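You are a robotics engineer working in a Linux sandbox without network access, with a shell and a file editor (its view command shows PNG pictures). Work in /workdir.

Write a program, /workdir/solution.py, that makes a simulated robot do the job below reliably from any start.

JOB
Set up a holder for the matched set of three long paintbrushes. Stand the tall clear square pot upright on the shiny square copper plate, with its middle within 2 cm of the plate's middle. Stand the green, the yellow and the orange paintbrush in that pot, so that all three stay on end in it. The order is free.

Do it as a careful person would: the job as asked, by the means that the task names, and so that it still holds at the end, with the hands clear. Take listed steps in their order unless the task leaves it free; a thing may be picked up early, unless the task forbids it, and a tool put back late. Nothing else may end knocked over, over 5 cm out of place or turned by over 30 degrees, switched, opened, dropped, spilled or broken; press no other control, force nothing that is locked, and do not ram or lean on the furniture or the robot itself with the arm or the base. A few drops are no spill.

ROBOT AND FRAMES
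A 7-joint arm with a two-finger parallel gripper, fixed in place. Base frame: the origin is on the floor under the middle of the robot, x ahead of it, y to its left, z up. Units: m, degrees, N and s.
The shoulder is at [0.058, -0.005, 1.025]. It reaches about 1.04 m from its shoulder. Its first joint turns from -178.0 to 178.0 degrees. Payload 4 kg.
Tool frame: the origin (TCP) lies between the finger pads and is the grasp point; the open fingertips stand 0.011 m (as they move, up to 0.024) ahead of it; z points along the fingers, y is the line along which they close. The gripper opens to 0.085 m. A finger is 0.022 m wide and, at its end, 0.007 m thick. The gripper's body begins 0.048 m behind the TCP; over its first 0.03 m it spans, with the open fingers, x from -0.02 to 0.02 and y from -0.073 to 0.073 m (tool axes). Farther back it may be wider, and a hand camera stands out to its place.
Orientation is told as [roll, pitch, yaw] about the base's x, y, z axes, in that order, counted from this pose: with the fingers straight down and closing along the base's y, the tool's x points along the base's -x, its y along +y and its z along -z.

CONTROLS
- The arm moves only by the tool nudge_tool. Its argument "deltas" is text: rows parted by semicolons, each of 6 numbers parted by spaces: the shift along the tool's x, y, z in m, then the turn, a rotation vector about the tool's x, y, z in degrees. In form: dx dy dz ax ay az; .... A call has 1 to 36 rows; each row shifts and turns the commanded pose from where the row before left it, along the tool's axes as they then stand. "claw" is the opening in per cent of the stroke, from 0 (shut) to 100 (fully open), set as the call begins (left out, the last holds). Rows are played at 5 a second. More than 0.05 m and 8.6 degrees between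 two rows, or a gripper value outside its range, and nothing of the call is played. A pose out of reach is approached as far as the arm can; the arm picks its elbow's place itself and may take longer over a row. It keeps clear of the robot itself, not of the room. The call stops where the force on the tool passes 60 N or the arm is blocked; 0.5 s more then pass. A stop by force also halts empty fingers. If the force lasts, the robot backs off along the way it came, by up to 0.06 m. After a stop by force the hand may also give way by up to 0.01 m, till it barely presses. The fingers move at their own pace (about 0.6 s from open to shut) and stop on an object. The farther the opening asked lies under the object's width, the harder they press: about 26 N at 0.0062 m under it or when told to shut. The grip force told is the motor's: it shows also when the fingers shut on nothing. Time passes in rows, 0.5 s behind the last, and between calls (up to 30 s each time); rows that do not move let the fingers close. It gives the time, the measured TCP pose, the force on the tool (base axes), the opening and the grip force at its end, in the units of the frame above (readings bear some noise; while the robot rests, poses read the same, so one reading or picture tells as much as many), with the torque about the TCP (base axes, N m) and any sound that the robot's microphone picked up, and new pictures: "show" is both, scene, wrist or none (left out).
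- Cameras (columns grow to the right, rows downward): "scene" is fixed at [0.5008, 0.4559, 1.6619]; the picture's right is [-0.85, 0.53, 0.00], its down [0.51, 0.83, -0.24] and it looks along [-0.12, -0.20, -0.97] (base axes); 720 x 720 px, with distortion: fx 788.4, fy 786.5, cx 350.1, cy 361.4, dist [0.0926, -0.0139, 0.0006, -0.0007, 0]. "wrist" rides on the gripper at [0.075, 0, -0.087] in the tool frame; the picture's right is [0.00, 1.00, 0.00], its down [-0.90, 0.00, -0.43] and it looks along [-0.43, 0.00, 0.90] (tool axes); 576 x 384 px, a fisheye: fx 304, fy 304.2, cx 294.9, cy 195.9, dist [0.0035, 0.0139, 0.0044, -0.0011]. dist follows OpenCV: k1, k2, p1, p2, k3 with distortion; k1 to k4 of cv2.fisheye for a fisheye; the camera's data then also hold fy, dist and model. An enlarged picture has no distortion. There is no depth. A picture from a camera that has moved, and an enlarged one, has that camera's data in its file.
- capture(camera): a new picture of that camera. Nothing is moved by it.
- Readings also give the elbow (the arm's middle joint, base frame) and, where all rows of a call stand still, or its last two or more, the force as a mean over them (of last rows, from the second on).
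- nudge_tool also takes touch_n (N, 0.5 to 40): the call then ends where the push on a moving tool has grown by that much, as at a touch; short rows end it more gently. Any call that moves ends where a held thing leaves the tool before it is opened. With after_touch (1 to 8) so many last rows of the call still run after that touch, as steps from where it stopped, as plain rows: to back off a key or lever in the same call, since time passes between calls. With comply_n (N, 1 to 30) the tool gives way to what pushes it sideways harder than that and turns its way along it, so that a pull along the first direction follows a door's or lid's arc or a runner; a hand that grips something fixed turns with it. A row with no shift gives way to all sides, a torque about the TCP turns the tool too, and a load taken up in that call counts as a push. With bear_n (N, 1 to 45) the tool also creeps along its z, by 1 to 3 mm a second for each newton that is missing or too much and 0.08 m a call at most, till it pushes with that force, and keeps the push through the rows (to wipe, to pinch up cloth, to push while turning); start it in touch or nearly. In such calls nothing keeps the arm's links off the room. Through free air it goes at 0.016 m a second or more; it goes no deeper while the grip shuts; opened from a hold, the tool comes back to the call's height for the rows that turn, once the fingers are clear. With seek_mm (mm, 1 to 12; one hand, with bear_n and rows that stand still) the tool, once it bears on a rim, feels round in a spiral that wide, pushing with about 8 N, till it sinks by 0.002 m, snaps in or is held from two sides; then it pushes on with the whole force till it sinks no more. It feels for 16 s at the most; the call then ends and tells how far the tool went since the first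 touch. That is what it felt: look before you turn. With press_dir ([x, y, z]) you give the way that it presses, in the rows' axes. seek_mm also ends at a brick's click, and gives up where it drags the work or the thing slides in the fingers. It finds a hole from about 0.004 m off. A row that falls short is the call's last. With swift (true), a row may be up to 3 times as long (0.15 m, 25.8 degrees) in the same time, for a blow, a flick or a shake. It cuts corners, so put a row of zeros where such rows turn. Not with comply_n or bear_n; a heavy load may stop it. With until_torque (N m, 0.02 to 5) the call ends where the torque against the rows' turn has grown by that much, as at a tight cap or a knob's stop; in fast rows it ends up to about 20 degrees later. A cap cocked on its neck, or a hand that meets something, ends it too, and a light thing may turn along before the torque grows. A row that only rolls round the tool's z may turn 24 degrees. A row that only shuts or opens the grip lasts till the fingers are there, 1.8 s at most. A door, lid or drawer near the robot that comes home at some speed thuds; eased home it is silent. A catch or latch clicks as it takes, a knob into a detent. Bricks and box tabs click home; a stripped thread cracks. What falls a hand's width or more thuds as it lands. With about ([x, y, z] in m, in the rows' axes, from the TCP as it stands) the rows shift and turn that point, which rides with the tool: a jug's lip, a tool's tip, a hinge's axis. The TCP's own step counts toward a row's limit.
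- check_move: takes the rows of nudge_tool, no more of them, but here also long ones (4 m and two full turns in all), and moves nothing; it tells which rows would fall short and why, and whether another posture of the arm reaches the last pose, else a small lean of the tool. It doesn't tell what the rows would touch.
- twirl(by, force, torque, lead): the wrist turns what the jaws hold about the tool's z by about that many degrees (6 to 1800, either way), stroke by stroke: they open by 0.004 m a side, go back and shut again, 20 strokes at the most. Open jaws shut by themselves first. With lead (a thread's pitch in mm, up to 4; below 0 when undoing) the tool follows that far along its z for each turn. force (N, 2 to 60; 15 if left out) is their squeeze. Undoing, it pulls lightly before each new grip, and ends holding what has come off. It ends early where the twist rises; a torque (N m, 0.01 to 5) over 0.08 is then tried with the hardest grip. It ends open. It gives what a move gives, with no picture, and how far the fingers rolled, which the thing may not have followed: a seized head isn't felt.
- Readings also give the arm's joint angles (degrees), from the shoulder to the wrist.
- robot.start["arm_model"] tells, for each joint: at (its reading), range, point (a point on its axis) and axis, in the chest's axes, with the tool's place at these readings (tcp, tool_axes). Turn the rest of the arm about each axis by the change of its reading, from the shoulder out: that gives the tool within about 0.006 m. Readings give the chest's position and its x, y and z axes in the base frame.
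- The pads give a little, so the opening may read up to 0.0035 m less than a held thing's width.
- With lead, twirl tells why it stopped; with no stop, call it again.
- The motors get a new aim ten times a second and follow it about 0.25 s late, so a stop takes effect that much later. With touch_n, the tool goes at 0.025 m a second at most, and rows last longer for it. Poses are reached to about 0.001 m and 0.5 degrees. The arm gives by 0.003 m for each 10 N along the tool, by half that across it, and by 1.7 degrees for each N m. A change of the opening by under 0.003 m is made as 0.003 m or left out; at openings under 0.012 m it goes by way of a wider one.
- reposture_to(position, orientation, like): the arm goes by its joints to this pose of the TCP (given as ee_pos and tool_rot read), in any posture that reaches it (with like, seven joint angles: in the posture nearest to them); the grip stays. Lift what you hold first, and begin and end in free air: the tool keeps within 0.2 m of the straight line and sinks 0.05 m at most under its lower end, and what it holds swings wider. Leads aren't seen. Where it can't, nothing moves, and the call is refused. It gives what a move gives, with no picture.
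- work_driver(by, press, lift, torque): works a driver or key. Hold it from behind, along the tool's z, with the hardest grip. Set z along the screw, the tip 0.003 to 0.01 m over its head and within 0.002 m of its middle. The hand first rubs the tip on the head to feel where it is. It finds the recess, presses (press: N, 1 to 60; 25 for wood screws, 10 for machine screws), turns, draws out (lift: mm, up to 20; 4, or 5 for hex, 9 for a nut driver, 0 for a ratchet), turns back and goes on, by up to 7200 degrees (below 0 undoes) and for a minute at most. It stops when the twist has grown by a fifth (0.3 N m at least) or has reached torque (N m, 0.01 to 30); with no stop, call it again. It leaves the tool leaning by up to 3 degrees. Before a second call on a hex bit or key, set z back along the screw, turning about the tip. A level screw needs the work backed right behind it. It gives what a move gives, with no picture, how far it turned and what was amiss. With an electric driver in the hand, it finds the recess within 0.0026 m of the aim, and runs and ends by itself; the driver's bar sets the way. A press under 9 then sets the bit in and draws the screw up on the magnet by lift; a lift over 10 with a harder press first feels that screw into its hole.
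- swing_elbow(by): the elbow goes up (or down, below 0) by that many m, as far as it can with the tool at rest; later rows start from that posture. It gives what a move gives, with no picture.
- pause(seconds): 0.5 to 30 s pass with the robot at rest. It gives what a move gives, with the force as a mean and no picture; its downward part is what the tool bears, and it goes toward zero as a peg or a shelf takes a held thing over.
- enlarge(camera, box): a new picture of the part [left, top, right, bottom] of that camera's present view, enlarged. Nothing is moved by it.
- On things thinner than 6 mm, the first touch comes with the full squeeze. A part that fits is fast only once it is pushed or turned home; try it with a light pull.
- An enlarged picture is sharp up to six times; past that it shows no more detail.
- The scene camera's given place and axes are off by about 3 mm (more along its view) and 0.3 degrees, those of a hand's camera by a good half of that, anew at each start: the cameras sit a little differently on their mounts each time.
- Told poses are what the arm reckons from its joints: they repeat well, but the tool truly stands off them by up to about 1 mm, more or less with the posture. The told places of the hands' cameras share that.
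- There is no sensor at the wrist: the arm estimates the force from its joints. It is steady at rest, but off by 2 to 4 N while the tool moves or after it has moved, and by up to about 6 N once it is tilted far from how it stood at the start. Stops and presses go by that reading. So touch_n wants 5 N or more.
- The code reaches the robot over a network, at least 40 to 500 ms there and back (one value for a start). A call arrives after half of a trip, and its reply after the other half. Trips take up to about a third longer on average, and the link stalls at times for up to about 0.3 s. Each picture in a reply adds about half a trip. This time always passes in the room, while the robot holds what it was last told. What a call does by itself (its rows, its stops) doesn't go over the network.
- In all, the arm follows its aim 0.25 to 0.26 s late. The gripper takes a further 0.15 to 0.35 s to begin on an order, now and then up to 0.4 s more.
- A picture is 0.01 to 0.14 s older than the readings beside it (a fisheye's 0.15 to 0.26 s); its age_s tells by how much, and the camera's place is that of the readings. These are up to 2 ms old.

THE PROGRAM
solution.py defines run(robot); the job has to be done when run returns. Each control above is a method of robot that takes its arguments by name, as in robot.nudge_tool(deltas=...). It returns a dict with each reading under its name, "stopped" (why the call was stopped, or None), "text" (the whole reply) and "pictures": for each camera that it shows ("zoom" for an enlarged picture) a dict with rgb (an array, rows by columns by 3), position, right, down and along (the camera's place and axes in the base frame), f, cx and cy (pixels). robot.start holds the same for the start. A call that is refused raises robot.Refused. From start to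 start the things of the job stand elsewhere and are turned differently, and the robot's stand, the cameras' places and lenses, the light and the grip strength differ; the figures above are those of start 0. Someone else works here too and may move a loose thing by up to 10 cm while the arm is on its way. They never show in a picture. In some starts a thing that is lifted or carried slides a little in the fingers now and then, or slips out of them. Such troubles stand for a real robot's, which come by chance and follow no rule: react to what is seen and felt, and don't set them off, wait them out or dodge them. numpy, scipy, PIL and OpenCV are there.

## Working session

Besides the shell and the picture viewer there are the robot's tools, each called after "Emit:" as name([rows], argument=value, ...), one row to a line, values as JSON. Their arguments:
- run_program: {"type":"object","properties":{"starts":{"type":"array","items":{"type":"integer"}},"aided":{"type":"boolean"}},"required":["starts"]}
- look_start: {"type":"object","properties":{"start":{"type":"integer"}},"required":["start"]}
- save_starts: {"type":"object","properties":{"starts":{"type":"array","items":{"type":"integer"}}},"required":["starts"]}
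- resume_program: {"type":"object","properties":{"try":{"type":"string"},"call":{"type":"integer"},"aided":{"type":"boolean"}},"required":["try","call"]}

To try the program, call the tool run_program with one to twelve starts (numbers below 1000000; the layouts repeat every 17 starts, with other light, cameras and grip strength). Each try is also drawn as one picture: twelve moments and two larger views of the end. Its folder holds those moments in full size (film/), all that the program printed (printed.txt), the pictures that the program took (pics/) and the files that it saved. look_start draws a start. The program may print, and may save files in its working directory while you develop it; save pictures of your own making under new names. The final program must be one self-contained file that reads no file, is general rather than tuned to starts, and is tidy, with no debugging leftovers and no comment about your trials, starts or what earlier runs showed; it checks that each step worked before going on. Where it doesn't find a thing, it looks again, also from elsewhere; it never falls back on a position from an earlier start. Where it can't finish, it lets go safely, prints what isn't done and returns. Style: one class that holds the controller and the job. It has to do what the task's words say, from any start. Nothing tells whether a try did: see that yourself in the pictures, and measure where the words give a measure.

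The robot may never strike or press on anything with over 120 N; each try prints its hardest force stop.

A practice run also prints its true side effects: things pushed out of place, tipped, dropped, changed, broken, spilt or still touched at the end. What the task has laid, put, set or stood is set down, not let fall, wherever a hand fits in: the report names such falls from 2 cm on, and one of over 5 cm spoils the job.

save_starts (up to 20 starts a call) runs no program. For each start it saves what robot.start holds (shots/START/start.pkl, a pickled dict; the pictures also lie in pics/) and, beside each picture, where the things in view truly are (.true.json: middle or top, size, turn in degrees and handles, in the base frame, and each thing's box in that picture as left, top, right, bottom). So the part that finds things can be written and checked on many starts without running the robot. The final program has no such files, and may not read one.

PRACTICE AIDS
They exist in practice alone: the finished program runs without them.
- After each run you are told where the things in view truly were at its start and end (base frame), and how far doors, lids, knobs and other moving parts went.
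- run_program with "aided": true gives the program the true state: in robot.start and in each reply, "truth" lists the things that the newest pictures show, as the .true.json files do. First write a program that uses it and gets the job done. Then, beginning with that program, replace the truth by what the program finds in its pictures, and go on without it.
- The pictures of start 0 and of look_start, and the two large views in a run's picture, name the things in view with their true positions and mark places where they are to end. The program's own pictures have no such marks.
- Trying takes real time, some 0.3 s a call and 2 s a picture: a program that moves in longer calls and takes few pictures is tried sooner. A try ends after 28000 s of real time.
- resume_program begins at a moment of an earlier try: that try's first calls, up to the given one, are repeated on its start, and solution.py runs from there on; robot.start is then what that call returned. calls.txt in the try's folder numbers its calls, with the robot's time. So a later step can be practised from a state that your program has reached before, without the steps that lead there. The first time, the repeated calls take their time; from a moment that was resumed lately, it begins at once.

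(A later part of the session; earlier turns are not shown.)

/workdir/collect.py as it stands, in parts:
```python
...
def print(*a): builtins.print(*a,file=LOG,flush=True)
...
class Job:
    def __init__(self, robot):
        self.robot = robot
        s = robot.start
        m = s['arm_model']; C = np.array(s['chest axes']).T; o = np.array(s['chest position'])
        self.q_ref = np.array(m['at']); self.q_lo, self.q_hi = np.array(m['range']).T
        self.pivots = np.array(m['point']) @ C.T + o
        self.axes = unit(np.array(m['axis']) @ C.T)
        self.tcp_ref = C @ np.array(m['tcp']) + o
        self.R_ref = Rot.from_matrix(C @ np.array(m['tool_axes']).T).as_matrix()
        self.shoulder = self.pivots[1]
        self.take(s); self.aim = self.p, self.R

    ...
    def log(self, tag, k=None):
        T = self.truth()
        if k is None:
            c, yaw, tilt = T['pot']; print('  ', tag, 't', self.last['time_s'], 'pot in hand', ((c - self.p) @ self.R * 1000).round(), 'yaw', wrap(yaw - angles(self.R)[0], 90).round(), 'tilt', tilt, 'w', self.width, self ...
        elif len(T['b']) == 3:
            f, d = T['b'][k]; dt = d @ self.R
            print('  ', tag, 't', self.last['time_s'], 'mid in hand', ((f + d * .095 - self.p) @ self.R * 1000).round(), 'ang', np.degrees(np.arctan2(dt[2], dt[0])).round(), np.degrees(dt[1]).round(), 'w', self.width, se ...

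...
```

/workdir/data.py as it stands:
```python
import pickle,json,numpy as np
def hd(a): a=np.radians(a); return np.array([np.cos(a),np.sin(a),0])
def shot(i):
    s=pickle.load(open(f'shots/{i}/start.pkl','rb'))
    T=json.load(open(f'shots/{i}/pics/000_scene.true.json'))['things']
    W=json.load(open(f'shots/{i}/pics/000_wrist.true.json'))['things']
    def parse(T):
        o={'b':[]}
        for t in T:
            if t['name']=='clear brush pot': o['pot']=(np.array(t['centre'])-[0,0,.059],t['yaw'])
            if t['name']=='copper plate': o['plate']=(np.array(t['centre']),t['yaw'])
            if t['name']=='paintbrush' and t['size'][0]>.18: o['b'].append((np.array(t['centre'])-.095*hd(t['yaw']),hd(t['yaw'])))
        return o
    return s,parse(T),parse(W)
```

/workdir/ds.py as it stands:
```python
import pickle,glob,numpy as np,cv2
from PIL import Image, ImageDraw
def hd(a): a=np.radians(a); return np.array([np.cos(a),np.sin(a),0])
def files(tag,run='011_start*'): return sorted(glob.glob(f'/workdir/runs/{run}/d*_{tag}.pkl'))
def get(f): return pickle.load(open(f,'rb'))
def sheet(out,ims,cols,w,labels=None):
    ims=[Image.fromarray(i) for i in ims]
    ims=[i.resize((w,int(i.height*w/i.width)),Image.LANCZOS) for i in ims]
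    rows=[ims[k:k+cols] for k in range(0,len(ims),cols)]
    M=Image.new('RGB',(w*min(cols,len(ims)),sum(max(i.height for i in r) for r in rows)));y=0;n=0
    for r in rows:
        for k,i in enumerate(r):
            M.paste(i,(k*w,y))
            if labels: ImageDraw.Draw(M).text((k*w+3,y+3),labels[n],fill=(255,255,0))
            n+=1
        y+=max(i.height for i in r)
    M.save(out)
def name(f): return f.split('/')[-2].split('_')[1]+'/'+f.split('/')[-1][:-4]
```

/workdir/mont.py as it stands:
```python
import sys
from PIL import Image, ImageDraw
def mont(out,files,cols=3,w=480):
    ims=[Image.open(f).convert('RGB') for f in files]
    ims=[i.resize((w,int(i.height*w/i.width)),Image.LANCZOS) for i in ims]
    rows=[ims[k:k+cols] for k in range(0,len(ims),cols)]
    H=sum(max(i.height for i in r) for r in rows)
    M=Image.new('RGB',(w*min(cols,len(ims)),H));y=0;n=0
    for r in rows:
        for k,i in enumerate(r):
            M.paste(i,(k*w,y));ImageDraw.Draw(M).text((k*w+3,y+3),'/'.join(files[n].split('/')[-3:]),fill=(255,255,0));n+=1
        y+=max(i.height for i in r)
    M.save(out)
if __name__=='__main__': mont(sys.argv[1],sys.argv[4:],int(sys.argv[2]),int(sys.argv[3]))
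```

View /workdir/v/m2.png

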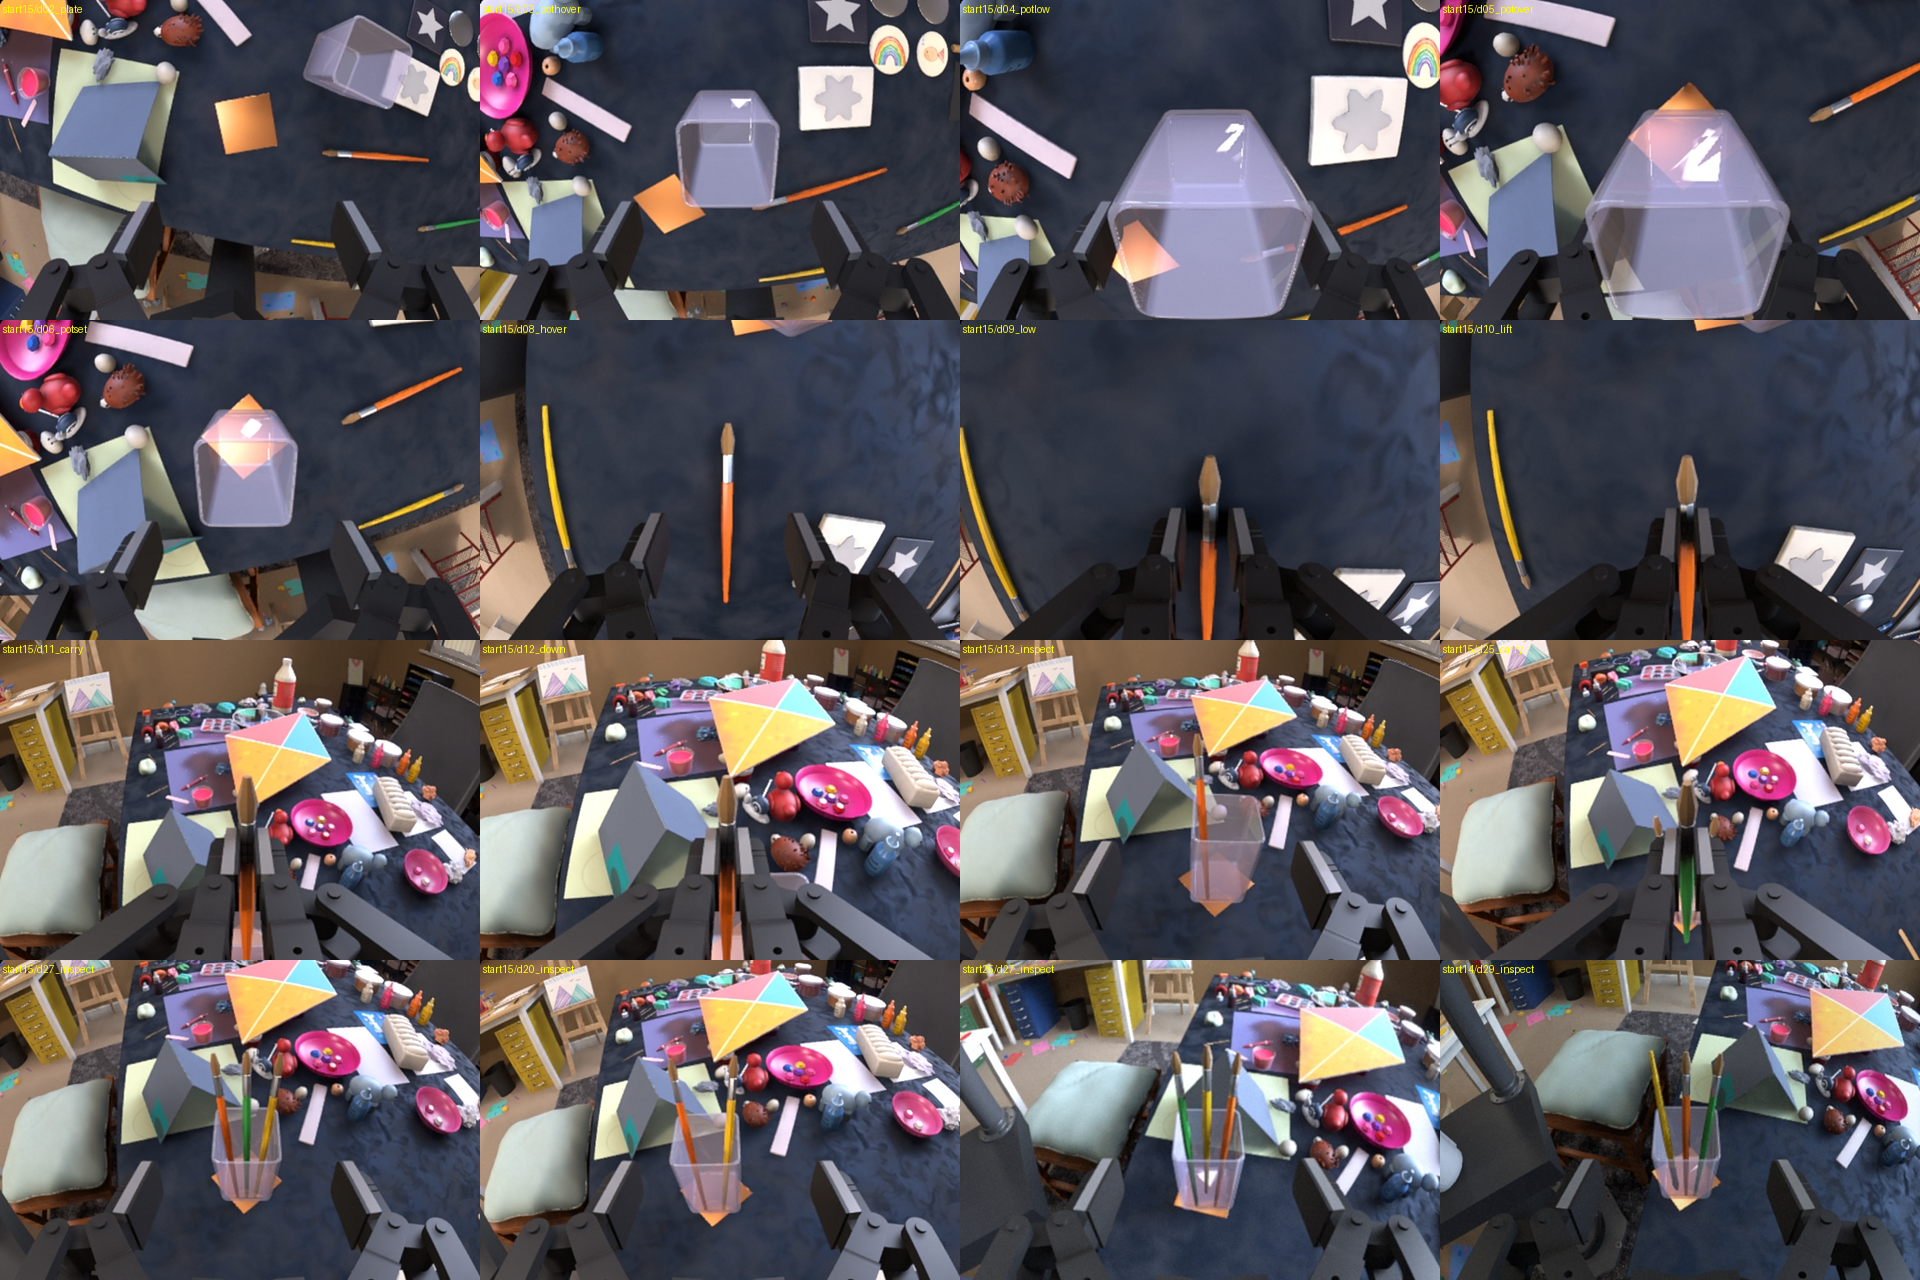

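```bash
cd /workdir && cat > see.py <<'E'
import itertools
import cv2
import numpy as np
from scipy.spatial.transform import Rotation as Rot

UP = np.array([0., 0., 1.])
TABLE = 0.72
POT_W, POT_H, POT_FLOOR = 0.066, 0.118, 0.004
PLATE_W, PLATE_H = 0.070, 0.002
BRUSH_L, BRUSH_R = 0.19, 0.005
HUES = {'green': (85, 105, 155, 175), 'yellow': (31, 38, 58, 70), 'orange': (0, 10, 27, 33)}
CELL = 0.0025

def heading(a):
    a = np.radians(a)
    return np.stack([np.cos(a), np.sin(a), np.zeros_like(a)], -1)
def azimuth(v): return np.degrees(np.arctan2(v[..., 1], v[..., 0]))
def wrap(a, period=360): return (a + period / 2) % period - period / 2
def unit(v): return v / np.linalg.norm(v, axis=-1, keepdims=True)
def ramp(x, a, b): return np.clip((x - a) / (b - a), 0, 1)
def grid(*axes): return np.stack(np.meshgrid(*axes, indexing='ij'), -1).reshape(-1, len(axes))

class See:
    def __init__(self):
        self.rng = np.random.default_rng(0)
        self.ticks = np.arange(-1, 1, CELL)
        self.cells = grid(self.ticks, self.ticks, [0.]).reshape(len(self.ticks), -1, 3)

    def prepare(self, pic):
        rgb = cv2.GaussianBlur(pic['rgb'].astype(np.float32) / 255, (0, 0), 0.6)
        hue, sat, val = cv2.split(cv2.cvtColor(rgb, cv2.COLOR_RGB2HSV))
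        def band(a, b, c, d): return ramp(hue, a, b) * ramp(hue, d, c)
        lit = ramp(sat * val, 0.03, 0.09)
        v = {k: band(*h) * lit * ramp(sat, 0.12, 0.35) for k, h in HUES.items()}
        red, green, blue = cv2.split(rgb)
        v['bristle'] = band(5, 15, 45, 60) * lit * ramp(sat, 0.08, 0.25)
        v['copper'] = np.maximum(band(5, 14, 36, 44) * lit * ramp(sat, 0.15, 0.3), ramp(red, 0.96, 0.99) * ramp(red - blue, 0, 0.06))
        v['plate'] = red - 0.7 * blue
        v['pot'] = np.log(np.maximum(blue - 0.3 * red, 0) + 0.05)
        v['light'] = np.log(rgb.mean(2) + 0.03)
        v['cool'] = (blue - red) / (blue + red + 0.05)
        return {**pic, **v, 'position': np.array(pic['position'], float)}

    @staticmethod
    def project(view, points):
        axes = np.array([view['right'], view['down'], view['along']], np.float32)
        x, y, z = np.moveaxis((points - view['position']).astype(np.float32) @ axes.T, -1, 0)
        k = view.get('dist') or [0] * 5
        if view.get('model') == 'fisheye':
            r = np.hypot(x, y) + 1e-9
            t = np.arctan2(r, z)
            scale = t / r * np.polyval([k[3], k[2], k[1], k[0], 1], t * t)
        else:
            z = np.maximum(z, 1e-3)
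            scale = np.polyval([k[4], k[1], k[0], 1], np.minimum((x * x + y * y) / (z * z), 1.5)) / z
        return np.stack([x * scale * view['f'] + view['cx'], y * scale * view.get('fy', view['f']) + view['cy']], -1).astype(np.float32)

    def sample(self, view, layer, points):
        uv = self.project(view, points).reshape(len(points), -1, 2)
        return cv2.remap(view[layer], uv, None, cv2.INTER_LINEAR, borderValue=np.nan).reshape(points.shape[:-1])

    def top_view(self, view, layer, height):
        return np.nan_to_num(self.sample(view, layer, self.cells + UP * (TABLE + height)), nan=-9)

    def climb(self, score, seeds, spread, keep=3):
        """Refines the best of the seeds; score(poses, blur) -> values."""
        rough = np.concatenate([score(seeds[i:i + 2000], 2.0) for i in range(0, len(seeds), 2000)])
        best = []
        for _ in range(keep):
            best.append(seeds[np.argmax(rough)])
            rough[(np.abs(seeds - best[-1]) < 3 * np.array(spread)).all(1)] = -9
        best = np.array(best)
        for size in np.geomspace(1, 0.04, 14):
            trials = best[:, None] + self.rng.normal(size=(40, len(spread))) * spread * size * (np.arange(40) > 0)[:, None]
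            values = score(trials.reshape(-1, len(spread)), 1 + size).reshape(keep, -1)
            best = trials[np.arange(keep), values.argmax(1)]
        i = values.max(1).argmax()
        return best[i], float(values[i].max())

    # ---- boxes
    def outline_score(self, view, layer, poses, half, z0, z1, gap, soft):
        """Per edge: contrast across the edges that make the outline."""
        centre = np.c_[poses[:, :2], np.zeros(len(poses))][:, None]
        n = heading(poses[:, 2:3] + 90 * np.arange(4)); t = np.roll(n, -1, 1)
        eye = view['position'] - centre
        facing = (n * eye).sum(2) > half
        s = np.linspace(-0.8, 0.8, 8)[:, None]
        mid = np.concatenate([n * half + UP * z1, n * half + UP * z0, (n + t) * (half - 0.0012) + UP * (z0 + z1) / 2], 1) + centre
        along = np.concatenate([t * half, t * half, np.zeros_like(t) + UP * (z1 - z0) / 2], 1)
        shown = np.concatenate([~facing, facing, (facing != np.roll(facing, -1, 1)) & (z1 - z0 > 0.01)], 1)
        ray = unit(mid - view['position'])
        across = np.cross(along, ray); length = np.linalg.norm(across, axis=2)
        across *= (np.sign((across * (mid - centre - UP * (z0 + z1) / 2)).sum(2)) / (length + 1e-9))[..., None]
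        points = mid[:, :, None] + along[:, :, None] * s
        step = across[:, :, None] * gap
        inner, outer = (self.sample(view, layer, points + k * step) for k in (-1, 1))
        return np.nan_to_num(np.tanh((inner - outer) / soft)).mean(2), shown * length, points, step

    def pot_score(self, views, poses, blur):
        total = 0
        for view in views:
            gap = blur * max(0.001, 1.3 * np.linalg.norm(view['position'] - [*poses[0, :2], TABLE + POT_H / 2]) / view['f'])
            edges, weight, points, step = self.outline_score(view, 'pot', poses, POT_W / 2, TABLE, TABLE + POT_H, gap, 0.35)
            rim = points[:, :4] - unit(step[:, :4]) * 0.0015
            a, b, c = (self.sample(view, 'light', rim + k * (step[:, :4] + unit(step[:, :4]) * 0.0015)) for k in (-1, 0, 1))
            ridge = np.nan_to_num(np.tanh((b - np.maximum(a, c)) / 0.1)).mean((1, 2))
            total = total + 0.75 * (edges * weight).sum(1) / weight.sum(1) + 0.25 * ridge
        return total / len(views)

    def plate_score(self, views, poses, blur):
        total = 0
        for view in views:
            gap = blur * max(0.001, 1.3 * np.linalg.norm(view['position'] - [*poses[0, :2], TABLE]) / view['f'])
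            edges, weight, points, step = self.outline_score(view, 'plate', poses, PLATE_W / 2, TABLE + 0.001, TABLE + PLATE_H, gap, 0.12)
            middle = points[:, :4].mean((1, 2), keepdims=True)
            copper = np.nan_to_num(self.sample(view, 'copper', middle + (points[:, :4] - middle) * 0.75)).mean((1, 2))
            total = total + (0.5 * edges[:, :4].mean(1) + 0.2 * edges[:, :4].min(1) + 0.3 * copper)
        return total / len(views)

    def spots(self, mask, radius):
        depth = cv2.distanceTransform(mask.astype(np.uint8), cv2.DIST_L2, 3) * CELL
        found = self.cells[::2, ::2][((depth > radius) & (depth < 0.055))[::2, ::2]][:, :2]
        return np.c_[np.repeat(found, 9, 0), np.tile(np.arange(0, 90, 10), len(found))]

    def find_plate(self, views, near=None, reach=0.02):
        if near is None:
            seeds = self.spots(self.top_view(views[0], 'copper', PLATE_H) > 0.3, 0.015)
        else:
            t = np.arange(-reach, reach + 1e-6, 0.004)
            seeds = grid(near[0] + t, near[1] + t, np.arange(0, 90, 10))
        if not len(seeds): return None, 0
        return self.climb(lambda X, b: self.plate_score(views, X, b), seeds, [0.003, 0.003, 5])

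    def find_pot(self, views, near=None, reach=0.02):
        if near is None:
            top = self.top_view(views[0], 'pot', POT_H / 2)
            ground = cv2.morphologyEx(cv2.blur(top, (5, 5)), cv2.MORPH_OPEN, np.ones((55, 55)))
            seeds = self.spots(cv2.medianBlur(top, 5) > np.maximum(ground, -2.2) + 0.25, 0.018)
        else:
            t = np.arange(-reach, reach + 1e-6, 0.004)
            seeds = grid(near[0] + t, near[1] + t, np.arange(0, 90, 10))
        if not len(seeds): return None, 0
        self.ns = len(seeds)
        return self.climb(lambda X, b: self.pot_score(views, X, b), seeds, [0.003, 0.003, 5])

    # ---- brushes
    def brush_score(self, views, colour, foot, axis, blur, parts=False):
        s = np.arange(-0.009, 0.2, 0.003)
        radius = np.interp(s, [0, .01, .04, .08, .11, .14, .176, .19], [.0022, .0028, .0035, .0043, .0048, .0044, .0045, .002])
        handle, ferrule, hair = (s > 0) & (s < .1445), (s > .1445) & (s < .167), (s > .167) & (s < .19)
        line = foot[:, None] + axis[:, None] * s[:, None]
        total = 0
        for view in views:
            ray = line - view['position']
            pixel = np.linalg.norm(ray, axis=2) / view['f']
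            side = unit(np.cross(axis, ray[:, 0]))[:, None, None]
            offsets = np.stack([radius * 0.55 + 0 * pixel, radius + blur * np.maximum(pixel, 0.001) + (blur - 1) * 0.002], 2)
            points = line[:, :, None] + side * np.concatenate([offsets, -offsets], 2)[..., None]
            def ridge(layer):
                a = self.sample(view, layer, points)
                return np.nan_to_num((a[..., 0] + a[..., 2] - a[..., 1] - a[..., 3]) / 2)
            paint, tan = ridge(colour), ridge('bristle')
            shaft = paint[:, handle].mean(1) - np.abs(paint[:, ferrule | (s < 0)]).sum(1) / handle.sum()
            head = (tan[:, hair].sum(1) - np.maximum(tan[:, ferrule | (s > .19)], 0).sum(1)) / hair.sum()
            if parts: return shaft, head
            total = total + 0.75 * shaft + 0.25 * head
        return total / len(views)

    def find_lying(self, views, colour, near=None, reach=0.02):
        def pose(X):
            axis = heading(X[:, 2])
            return np.c_[X[:, :2], np.full(len(X), TABLE + BRUSH_R)] - axis * BRUSH_L / 2, axis
        if near is None:
            top = np.maximum(self.top_view(views[0], colour, BRUSH_R), 0)
            thin = cv2.morphologyEx(top, cv2.MORPH_TOPHAT, np.ones((7, 7))) > 0.3
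            lines = cv2.HoughLinesP(thin.T.astype(np.uint8), 1, np.pi / 180, 14, minLineLength=16, maxLineGap=4)
            if lines is None: return None, 0
            ends = self.ticks[lines.reshape(-1, 2, 2)]
            i, flip, shift = grid(np.arange(len(ends)), [0, 180], np.arange(-0.03, 0.08, 0.006)).T
            ends = ends[i.astype(int)]
            yaw = azimuth(ends[:, 1] - ends[:, 0]) + flip
            seeds = np.c_[ends.mean(1) + heading(yaw)[:, :2] * shift[:, None], yaw]
        else:
            t = np.arange(-reach, reach + 1e-6, 0.003)
            seeds = grid(near[0] + t, near[1] + t, near[2] + np.arange(-6, 7, 3))
        self.ns = len(seeds)
        return self.climb(lambda X, b: self.brush_score(views, colour, *pose(X), b), seeds, [0.003, 0.003, 2])
E
cat > t1.py <<'E'
import sys,time
from see import *
from data import shot
S=See()
for i in range(int(sys.argv[1]),int(sys.argv[2])):
    s,T,W=shot(i); v=S.prepare(s['pictures']['scene']); o=[]
    t=time.time()
    x,sc=S.find_plate([v]); e=(x[:2]-T['plate'][0][:2])*1000 if 'plate' in T and x is not None else np.zeros(2)+999
    o.append('plate %.2f %4.0f %4.0f'%(sc,*e))
    x,sc=S.find_pot([v]); e=(x[:2]-T['pot'][0][:2])*1000 if 'pot' in T and x is not None else np.zeros(2)+999
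    o.append('pot %.2f %4.0f %4.0f %3.0f n%d'%(sc,*e,wrap(x[2]-T['pot'][1],90) if 'pot' in T else 99,S.ns/1000))
    for k,c in enumerate(HUES):
        x,sc=S.find_lying([v],c)
        if x is None: o.append('none'); continue
        b=min(T['b'],key=lambda b:np.linalg.norm((b[0]+.095*b[1])[:2]-x[:2]))
        o.append('%s %.2f %3.0f %3.0f %4.0f'%(c[0],sc,*((x[:2]-(b[0]+.095*b[1])[:2])*1000),wrap(x[2]-azimuth(b[1]))))
    print('%2d'%i,' | '.join(o),'%.1fs'%(time.time()-t))
E
python3 t1.py 0 30
```

```text
Traceback (most recent call last):
  File "/workdir/t1.py", line 8, in <module>
    x,sc=S.find_plate([v]); e=(x[:2]-T['plate'][0][:2])*1000 if 'plate' in T and x is not None else np.zeros(2)+999
         ~~~~~~~~~~~~^^^^^
  File "/workdir/see.py", line 127, in find_plate
    seeds = self.spots(self.top_view(views[0], 'copper', PLATE_H) > 0.3, 0.015)
                       ~~~~~~~~~~~~~^^^^^^^^^^^^^^^^^^^^^^^^^^^^^
  File "/workdir/see.py", line 63, in top_view
    return np.nan_to_num(self.sample(view, layer, self.cells + UP * (TABLE + height)), nan=-9)
                         ~~~~~~~~~~~^^^^^^^^^^^^^^^^^^^^^^^^^^^^^^^^^^^^^^^^^^^^^^^^^
  File "/workdir/see.py", line 59, in sample
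    uv = self.project(view, points).reshape(len(points), -1, 2)
         ~~~~~~~~~~~~^^^^^^^^^^^^^^
  File "/workdir/see.py", line 48, in project
    k = view.get('dist') or [0] * 5
        ^^^^^^^^^^^^^^^^^^^^^^^^^^^
ValueError: The truth value of an array with more than one element is ambiguous. Use a.any() or a.all()
```

```bash
cd /workdir && sed -i "s/k = view.get('dist') or \[0\] \* 5/k = np.float32(view.get('dist', np.zeros(5)))/" see.py && python3 t1.py 0 30
```

```text
 0 plate 0.98    1   -0 | pot 0.92    1    1   0 n55 | g 0.82   0  -2    0 | y 0.71   2  -1   -1 | o 0.79   2  -2   -0 1.7s
 1 plate 1.00   -0    4 | pot 0.92   -0    4  -1 n50 | g 0.50  -2   2    0 | y 0.53  27  38 -179 | o 0.80  -0   2   -0 1.8s
 2 plate 1.00   -1    6 | pot 0.86   -0    6  -0 n44 | g 0.63  -1   6    0 | y 0.59   0   6    0 | o 0.64  -0   6    0 1.8s
 3 plate 1.00   -1   -1 | pot 0.31 -217 -356  13 n47 | g 0.73  -4  -1   -0 | y 0.52  -5  43 -179 | o 0.83  -2  -2    0 1.5s
 4 plate 1.00   -4    8 | pot 0.82   -3    8   0 n62 | g 0.68  -3   5    1 | y 0.69  -3   6   -0 | o 0.76  -4   6   -0 1.7s
 5 plate 1.00   -3    9 | pot 0.95   -2    9  -0 n48 | g 0.75  -2   8    1 | y 0.60  -0   9   -0 | o 0.60  -2   8   -0 2.2s
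 6 plate 0.99   -6    3 | pot 0.61   -7    2   0 n58 | g 0.86  -7   4    1 | y 0.79  -7   4    0 | o 0.86  -7   2   -1 1.7s
 7 plate 1.00   -1   -5 | pot 0.90   -1   -4  -0 n47 | g 0.76   2  -7   -0 | y 0.62   0  -8   -0 | o 0.87  -0  -6    0 1.5s
 8 plate 0.99   -3    1 | pot 0.88   -0    2  -1 n27 | g 0.54  -2   0    0 | y 0.56   1   1   -1 | o 0.60   0  -1   -0 1.2s
 9 plate 1.00   -1    3 | pot 0.84   -1    3   1 n68 | g 0.53  26 -35  178 | y 0.61  -2   3   -0 | o 0.83   0   2   -0 1.9s
10 plate 0.99   -5   -0 | pot 0.76   -5    1   0 n67 | g 0.87  -3   0    0 | y 0.75  -5   2    0 | o 0.82  -4   2    0 1.9s
11 plate 0.94    5   -2 | pot 0.76    4   -1  -0 n59 | g 0.71   3  -1   -0 | y 0.60   2  -2   -0 | o 0.78   4  -2   -0 1.8s
12 plate 0.99   -1    3 | pot 0.78   -1    2  -0 n43 | g 0.59  -1   3    0 | y 0.54  -2   1    1 | o 0.67  -1   3    0 1.4s
13 plate 1.00    3    4 | pot 0.72    5    7   1 n49 | g 0.75   8   2    0 | y 0.57   6   4    1 | o 0.83   5   3    0 1.4s
14 plate 1.00   -3   -7 | pot 0.92   -1   -4   1 n49 | g 0.66  -1  -7   -0 | y 0.59  -2  -6    0 | o 0.68  -1  -8    1 1.8s
15 plate 1.00   -7   -1 | pot 0.74   -6   -2   0 n52 | g 0.56  -9  -2   -0 | y 0.54  -8  -4    0 | o 0.78  -9  -2   -1 1.7s
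16 plate 1.00    2   -1 | pot 0.80    4    0   0 n82 | g 0.73   3  -3   -0 | y 0.56   3  -2   -0 | o 0.80   4  -2    0 2.3s
17 plate 1.00    5   -5 | pot 0.83    5   -4   0 n42 | g 0.65   5  -6    0 | y 0.50 -36 -25  178 | o 0.81   6  -6   -0 1.5s
18 plate 1.00    3   -3 | pot 0.90    3   -3  -1 n59 | g 0.56   2  -5    0 | y 0.62   4  -5   -0 | o 0.76   5  -7    0 2.1s
19 plate 1.00   -1    2 | pot 0.96   -2    1   0 n29 | g 0.66  -1   1   -0 | y 0.48  29 -32  178 | o 0.67  -3   2    0 1.2s
20 plate 0.53    5    4 | pot 0.57    3    3  -1 n18 | g 0.82   3   1   -0 | y 0.79   4   0   -0 | o 0.84   3   2   -0 0.8s
21 plate 1.00    8   -3 | pot 0.93    9   -2   1 n55 | g 0.68  11  -5    0 | y 0.63  10  -7   -0 | o 0.55   8  -6   -0 1.6s
22 plate 0.94    2    5 | pot 0.87    3    5  -0 n38 | g 0.76   3   4    0 | y 0.55   3   3    0 | o 0.80   3   2   -1 1.5s
23 plate 0.99    5   -3 | pot 0.92    7   -4  -1 n47 | g 0.74   4  -4   -0 | y 0.66   4  -7   -0 | o 0.86   5  -5   -1 1.6s
24 plate 0.99   -3   -5 | pot 0.32 -313 -453  24 n52 | g 0.62   1  -5   -0 | y 0.66  -0  -6    1 | o 0.78  -2  -3    1 1.6s
25 plate 0.99   -0    4 | pot 0.31 -413 -524 -32 n78 | g 0.68  -3   6   -0 | y 0.72   0   4   -0 | o 0.79  -2   3    0 2.0s
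26 plate 1.00   -3   -1 | pot 0.81   -4   -0  -0 n87 | g 0.65  -4   0   -0 | y 0.64  -4  -1   -0 | o 0.76  -2   1   -0 2.5s
27 plate 0.51 -166 -825 | pot 0.86   -6   -4   0 n48 | g 0.76  -8  -5   -0 | y 0.62  -9  -5    0 | o 0.63  -9  -4    0 1.9s
28 plate 0.49  -59 -529 | pot 0.89   -4    4   1 n44 | g 0.80  -4   4    0 | y 0.70  -5   4   -0 | o 0.78  -3   4    0 1.6s
29 plate 0.98    0    6 | pot 0.90    3    7  -0 n41 | g 0.59   0   6   -0 | y 0.51  24  42  178 | o 0.76   2   4    0 1.6s
```

```bash
cd /workdir && cat > t2.py <<'E'
from see import *
from data import shot
from ds import sheet
S=See(); ims=[];lab=[]
for i,k in [(1,1),(3,1),(9,0),(17,1),(19,1),(29,1),(8,0),(21,2)]:
    s,T,W=shot(i); v=S.prepare(s['pictures']['scene']); c=list(HUES)[k]
    f,d=T['b'][k]; x,sc=S.find_lying([v],c,near=np.r_[(f+.095*d)[:2],azimuth(d)],reach=.012)
    d=heading(x[2]); f=np.r_[x[:2],.725]-d*.095
    print(i,c,round(sc,2),np.round(S.brush_score([v],c,f[None],d[None],1,True),2).ravel())
    P=f+d*np.arange(-.02,.21,.0005)[None,:,None]+heading(x[2]+90)*np.arange(-.012,.012,.0005)[:,None,None]
    uv=S.project(v,P)
    rows=[cv2.remap(v['rgb'],uv,None,cv2.INTER_LINEAR)]+[np.repeat((np.nan_to_num(S.sample(v,l,P))*255).astype(np.uint8)[...,None],3,2) for l in (c,'bristle')]
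    ims.append(np.vstack(rows)); lab.append(str(i))
sheet('v/m3.png',ims,4,460,lab)
E
python3 t2.py; python3 mont.py v/m4.png 6 320 $(for i in 20 24 25 27 28 6; do echo shots/$i/pics/000_scene.png; done); python3 mont.py v/m3.png 1 1840 v/m3.png v/m4.png
```

```text
1 yellow 0.69 [0.56 0.81]
3 yellow 0.78 [0.68 0.83]
9 green 0.79 [0.71 0.78]
17 yellow 0.58 [0.42 0.81]
19 yellow 0.61 [0.43 0.8 ]
29 yellow 0.63 [0.51 0.72]
8 green 0.54 [0.45 0.69]
21 orange 0.55 [0.46 0.6 ]
```

View /workdir/v/m3.png

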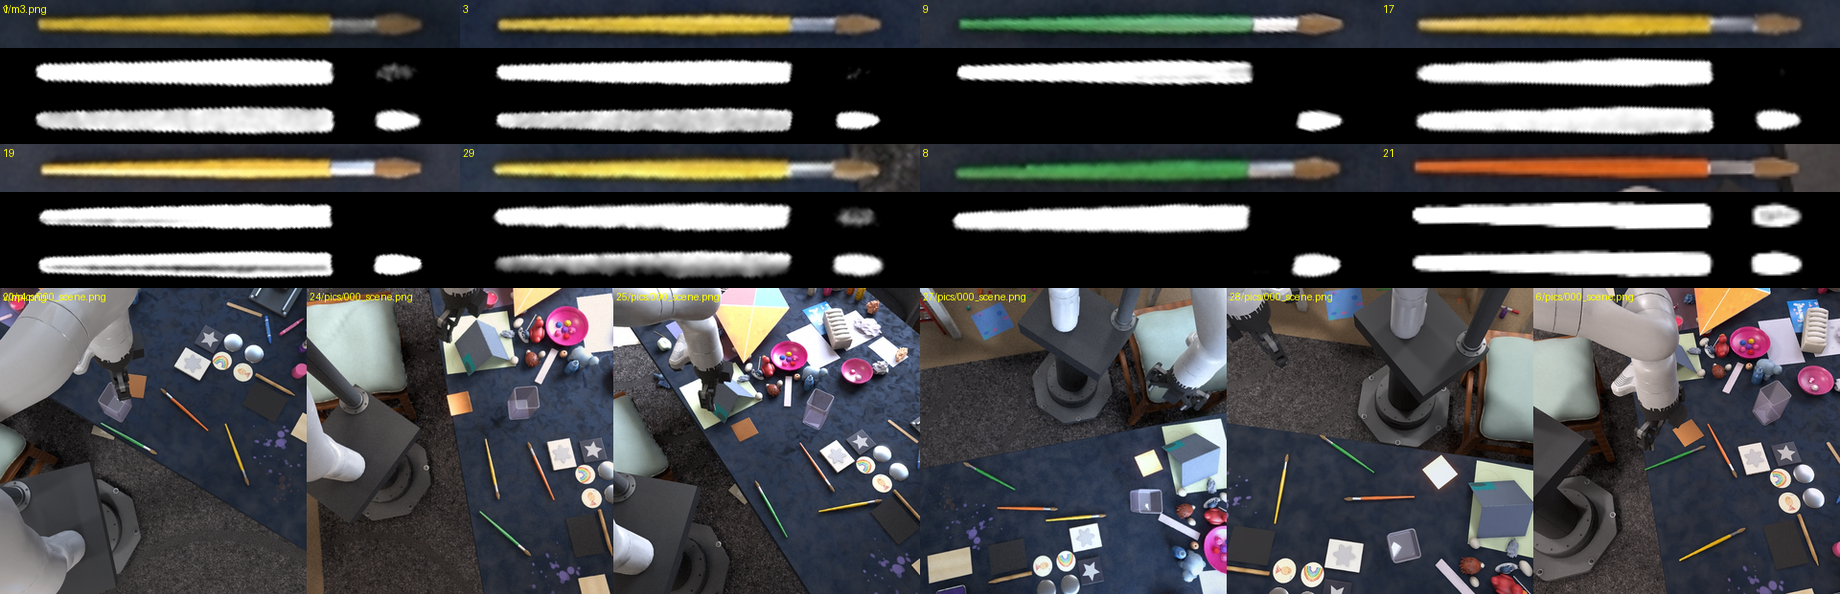

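```bash
cd /workdir && python3 - <<'E'
s=open('see.py').read()
a=s.index("        lit = ramp(sat * val"); b=s.index("        v['cool']")
s=s[:a]+"""        red, green, blue = cv2.split(rgb)
        v = {k: band(*h) * sat * val for k, h in HUES.items()}
        v['bristle'] = band(5, 15, 40, 50) * sat * val
        v['copper'] = np.maximum(band(5, 14, 36, 44) * ramp(sat * val, 0.04, 0.12), ramp(red, 0.95, 0.99))
        v['plate'] = red - 0.7 * blue
        v['light'] = np.log(rgb.mean(2) + 0.03)
        v['pot'] = v['light'] + np.log(np.maximum(blue - 0.3 * red, 0) + 0.05)
"""+s[b:]
s=s.replace("TABLE + POT_H, gap, 0.35)","TABLE + POT_H, gap, 0.6)")
s=s.replace("self.top_view(views[0], 'pot', POT_H / 2)","self.top_view(views[0], 'light', POT_H / 2)").replace("np.maximum(ground, -2.2) + 0.25","np.maximum(ground, -2.3) + 0.3")
s=s.replace("""            def ridge(layer):
                a = self.sample(view, layer, points)
                return np.nan_to_num((a[..., 0] + a[..., 2] - a[..., 1] - a[..., 3]) / 2)
            paint, tan = ridge(colour), ridge('bristle')
""","""            def ridge(layer, part, floor):
                a = np.nan_to_num(self.sample(view, layer, points))
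                inner, outer = a[..., 0] + a[..., 2], a[..., 1] + a[..., 3]
                return np.clip((inner - outer) / np.maximum(0.8 * inner[:, part].mean(1, keepdims=True), floor), -1, 1)
            paint, tan = ridge(colour, handle, 0.2), ridge('bristle', hair, 0.15)
""")
s=s.replace("np.ones((7, 7))) > 0.3","np.ones((7, 7))) > 0.07")
s=s.replace("grid(np.arange(len(ends)), [0, 180], np.arange(-0.03, 0.08, 0.006))","grid(np.arange(len(ends)), [-2, 0, 2, 178, 180, 182], np.arange(-0.02, 0.07, 0.006))").replace("keep=3","keep=4")
open('see.py','w').write(s)
E
cat > t1.py <<'E'
import sys,time
from see import *
from data import shot
S=See(); SC=[]
for i in range(int(sys.argv[1]),int(sys.argv[2])):
    s,T,W=shot(i); v=S.prepare(s['pictures']['scene']); o=[]; bad=False; row=[]
    t=time.time()
    for nm,fn in (('plate',S.find_plate),('pot',S.find_pot)):
        x,sc=fn([v]); e=(x[:2]-T[nm][0][:2])*1000 if nm in T and x is not None else np.zeros(2)+999
        o.append('%s %.2f %4.0f %4.0f'%(nm,sc,*e)); bad|=np.hypot(*e)>15 or sc<.65; row.append(sc)
    for k,c in enumerate(HUES):
        x,sc=S.find_lying([v],c); row.append(sc)
        if x is None: o.append('none'); bad=True; continue
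        b=min(T['b'],key=lambda b:np.linalg.norm((b[0]+.095*b[1])[:2]-x[:2])); e=(x[:2]-(b[0]+.095*b[1])[:2])*1000
        o.append('%s %.2f %3.0f %3.0f %4.0f'%(c[0],sc,*e,wrap(x[2]-azimuth(b[1])))); bad|=np.hypot(*e)>15 or sc<.65
    if bad: print('%2d'%i,' | '.join(o),'%.1fs'%(time.time()-t))
    SC.append(row)
print(np.percentile(SC,[5,25,50],axis=0).round(2))
E
python3 t1.py 0 57
```

```text
 3 plate 1.00   -2   -1 | pot 0.33   -3   -1 | g 0.84  -3  -2   -0 | y 0.96  -2  -2   -0 | o 0.95  -4  -1    0 1.7s
20 plate 0.53    5    4 | pot 0.31   -8   -8 | g 0.97   3   1   -0 | y 0.97   3   0   -0 | o 0.97   3   2   -0 0.7s
27 plate 0.51 -166 -825 | pot 0.90   -6   -4 | g 0.96  -8  -6   -0 | y 0.94 -10  -4    0 | o 0.95  -8  -4   -0 1.7s
28 plate 0.48  -59 -529 | pot 0.92   -4    4 | g 0.97  -4   3   -0 | y 0.97  -5   3   -0 | o 0.97  -3   4   -0 1.5s
41 plate 0.99    2   -1 | pot 0.93    2    1 | none | y 0.55 -23  21   -2 | o 0.93   2  -1    0 1.8s
47 plate 0.51  -74 -702 | pot 0.91   -7   -4 | g 0.92  -6  -5   -0 | y 0.93  -8  -3    0 | o 0.94  -8  -5   -0 2.1s
53 plate 1.00   -2   -4 | pot 0.96   -0   -3 | g 0.83  -1  -5   -0 | y 0.74  -2  -5   -1 | o 0.60  -2  -5   -0 1.4s
[[0.53 0.81 0.84 0.89 0.91]
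 [0.99 0.89 0.94 0.93 0.94]
 [1.   0.93 0.96 0.95 0.95]]
```

```bash
cd /workdir && cat > t2.py <<'E'
from see import *
from data import shot
from ds import sheet
S=See(); ims=[]
for i in (27,28,47,11,22):
    s,T,W=shot(i); v=S.prepare(s['pictures']['scene'])
    uv=S.project(v,T['plate'][0][None])[0].astype(int); P=v['rgb'][uv[1]-12:uv[1]+12,uv[0]-12:uv[0]+12].reshape(-1,3)
    x,sc=S.find_plate([v],near=T['plate'][0])
    print(i,np.percentile(P,[10,50,90],axis=0).tolist(),round(sc,2), v['rgb'].max((0,1)))
for i in (41,53,47): ims.append(shot(i)[0]['pictures']['scene']['rgb'])
sheet('v/m3.png',ims,3,360)
E
python3 t2.py
```

```text
27 [[242.0, 252.0, 226.0], [246.0, 255.0, 237.0], [249.0, 255.0, 245.0]] 0.77 [255 255 255]
28 [[232.0, 238.0, 238.0], [233.0, 239.0, 242.0], [234.0, 239.0, 244.0]] 0.51 [255 255 255]
47 [[40.0, 38.0, 37.0], [84.5, 83.0, 80.0], [130.5, 128.0, 126.5]] 0.47 [255 255 255]
11 [[254.0, 246.0, 183.0], [255.0, 255.0, 206.0], [255.0, 255.0, 232.0]] 0.97 [255 255 255]
22 [[249.0, 196.5, 130.0], [250.0, 212.0, 148.0], [251.0, 225.5, 167.0]] 0.95 [255 255 255]
```

View /workdir/v/m3.png

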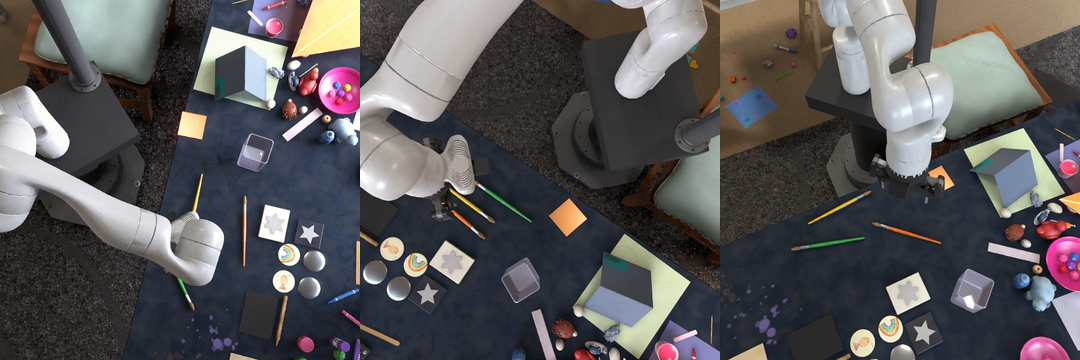

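```bash
cd /workdir && sed -i "s/ramp(red, 0.95, 0.99))/ramp(val, 0.85, 0.9))/" see.py && cat >> ds.py <<'E'
def truth(d):
    o={'b':[]}
    for t in d['all']:
        if t['name']=='clear brush pot': o['pot']=np.r_[t['centre'][:2],t['yaw']]
        if t['name']=='copper plate': o['plate']=np.r_[t['centre'][:2],t['yaw']]
        if t['name']=='paintbrush' and t['size'][0]>.18: o['b'].append(t)
    return o
E
cat > t3.py <<'E'
from see import *
from ds import *
S=See(); rng=np.random.default_rng(1)
for tag,what,cams in [('plate','plate','w'),('pothover','pot','w'),('potlow','pot','w'),('potover','pot','w'),('potover','plate','w'),('potset','pot','w'),('potset','plate','w'),('inspect','pot','w'),('inspect','plate','w'),('inspect','pot','s'),('inspect','plate','s'),('carry','pot','s'),('survey','pot','s'),('survey','plate','s')]:
    o=[]
    for f in files(tag):
        d=get(f); T=truth(d)
        if what not in T: o.append('--'); continue
        v=S.prepare(d['pics']['wrist' if cams=='w' else 'scene'])
        x,sc=(S.find_pot if what=='pot' else S.find_plate)([v],near=T[what][:2]+rng.uniform(-.008,.008,2))
        o.append('%.2f(%.0f,%.0f)'%(sc,np.linalg.norm(x[:2]-T[what][:2])*1000,abs(wrap(x[2]-T[what][2],90))))
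    print(tag,what,cams,' '.join(o))
for tag in ('hover','low'):
    o=[]
    for f in files(tag):
        d=get(f); T=truth(d); v=S.prepare(d['pics']['wrist'])
        g=d['p']-d['R'][:,0]*.058; t=min(T['b'],key=lambda t:np.linalg.norm((t['centre']-g)[:2]))
        R=[(S.find_lying([v],c,near=np.r_[t['centre'][:2]+rng.uniform(-.008,.008,2),azimuth(d['R'][:,0])]),c) for c in HUES]
        (x,sc),c=max(R,key=lambda r:r[0][1]); e=(x[:2]-t['centre'][:2])*1000
        o.append('%s%.2f(%.0f,%.0f,%.0f)'%(c[0],sc,e@heading(x[2])[:2],e@heading(x[2]+90)[:2],wrap(x[2]-t['yaw'],180)))
    print(tag,' '.join(o))
E
python3 t3.py
```

```text
plate plate w 0.99(4,0) 0.98(1,0) 0.99(2,1) 0.99(3,0) 0.99(4,0) 0.99(3,0)
pothover pot w 0.64(3,1) 0.66(1,0) 0.87(1,1) 0.93(2,0) 0.74(3,1) 0.80(3,0)
potlow pot w 0.63(0,0) 0.50(2,0) 0.73(1,1) 0.75(3,0) 0.58(2,0) 0.46(3,0)
potover pot w 0.34(20,1) 0.27(24,40) 0.28(10,40) 0.48(5,0) 0.30(18,2) 0.28(2,1)
potover plate w 0.32(3,0) 0.27(1,0) 0.53(1,0) 0.46(1,1) 0.46(3,1) 0.45(3,1)
potset pot w 0.81(2,0) 0.81(1,0) 0.77(1,0) 0.92(2,0) 0.81(3,1) 0.80(3,0)
potset plate w 0.46(2,0) 0.34(1,0) 0.79(1,1) 0.58(3,0) 0.60(3,0) 0.58(2,0)
inspect pot w 0.56(6,1) 0.56(3,0) 0.69(3,2) 0.67(4,0) 0.71(1,1) 0.65(3,1) 0.63(3,1) 0.73(1,1) 0.68(5,0) 0.59(3,2) 0.64(7,1) 0.71(5,1) 0.55(7,3) 0.57(6,1) 0.68(6,0)
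inspect plate w 0.51(3,2) 0.68(3,0) 0.43(2,0) 0.42(2,2) 0.50(2,2) 0.47(1,1) 0.46(1,0) 0.44(2,0) 0.42(0,1) 0.40(3,2) 0.39(4,1) 0.38(3,1) 0.33(3,1) 0.46(4,2) 0.38(2,2)
inspect pot s 0.87(6,0) 0.85(6,1) 0.76(6,1) 0.76(6,1) 0.75(6,0) 0.83(7,0) 0.79(7,1) 0.67(7,1) 0.77(2,1) 0.72(2,0) 0.86(3,1) 0.83(3,1) 0.81(6,1) 0.80(6,1) 0.78(6,0)
inspect plate s 0.51(5,1) 0.51(5,0) 0.64(7,1) 0.59(7,2) 0.58(6,0) 0.57(7,1) 0.52(6,0) 0.48(8,4) 0.52(5,3) 0.45(5,2) 0.77(4,0) 0.75(4,4) 0.46(4,2) 0.45(4,4) 0.34(5,5)
carry pot s 0.89(6,0) 0.87(6,1) 0.76(7,0) 0.70(6,0) 0.76(6,1) 0.20(6,1) 0.40(7,4) 0.26(9,3) 0.46(4,3) 0.22(27,31) 0.39(18,10) 0.63(3,2) 0.67(3,0) 0.63(7,2) 0.73(6,1) 0.67(6,2)
survey pot s 0.85(8,1) 0.89(6,0) 0.89(6,1) 0.87(6,0) 0.87(6,0) 0.85(6,0) 0.94(4,1) 0.75(7,0) 0.75(7,0) 0.76(6,1) 0.75(6,1) 0.75(6,1) 0.87(7,0) 0.84(7,0) 0.83(7,0) 0.81(7,1) 0.80(7,1) 0.89(4,1) 0.85(2,1) 0.80(2,1) 0.78(2,0) 0.78(2,0) 0.93(4,1) 0.86(3,1) 0.86(3,0) 0.86(3,1) 0.86(3,1) 0.83(3,2) 0.85(6,1) 0.87(6,1) 0.84(6,1) 0.83(6,1) 0.83(6,1)
survey plate s 1.00(5,1) 0.57(5,1) 0.58(5,0) 0.51(6,1) 0.51(6,1) 0.50(6,1) 1.00(7,1) 0.72(7,0) 0.72(7,0) 0.66(8,0) 0.59(6,2) 0.57(6,1) 1.00(7,0) 0.59(7,0) 0.58(7,1) 0.57(6,1) 0.51(6,1) 1.00(2,0) 0.60(5,1) 0.60(5,3) 0.56(5,2) 0.56(5,3) 1.00(4,0) 0.84(4,2) 0.84(4,2) 0.78(4,0) 0.78(4,0) 0.76(4,4) 1.00(4,0) 0.51(4,2) 0.49(4,2) 0.45(4,4) 0.41(4,3)
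hover o0.96(0,-0,-0) g0.74(-24,-16,15) g0.96(-0,1,0) g0.97(-1,2,0) y0.98(-1,0,-0) y0.61(36,2,1) g0.97(-1,-0,-1) o0.71(-2,0,0) o0.98(-1,-1,-1) y0.97(0,0,0) g0.93(-1,-1,0) y0.98(0,-1,-0) g0.98(0,-2,0) o0.97(1,-1,1) g0.94(3,2,0) y0.89(3,0,-1) o0.95(2,1,-0) o0.96(3,-0,-0) g0.97(1,0,-0) o0.98(1,-0,-1) y0.96(3,-1,-1)
low o0.80(1,-0,-0) o0.58(2,-1,0) g0.93(-0,1,0) g0.92(-0,1,-0) y0.54(8,1,-2) g0.91(-0,0,-0) o0.57(-3,-1,-0) o0.77(-2,0,-1) y0.94(-1,-0,-0) g0.92(-2,-1,-0) y0.77(1,-1,0) g0.93(0,-1,0) o0.96(0,-2,0) g0.78(4,1,0) y0.94(2,0,-1) o0.86(2,1,0) o0.88(3,-0,0) g0.78(0,-1,1) o0.96(0,-1,-1) y0.97(2,-1,-1)
```

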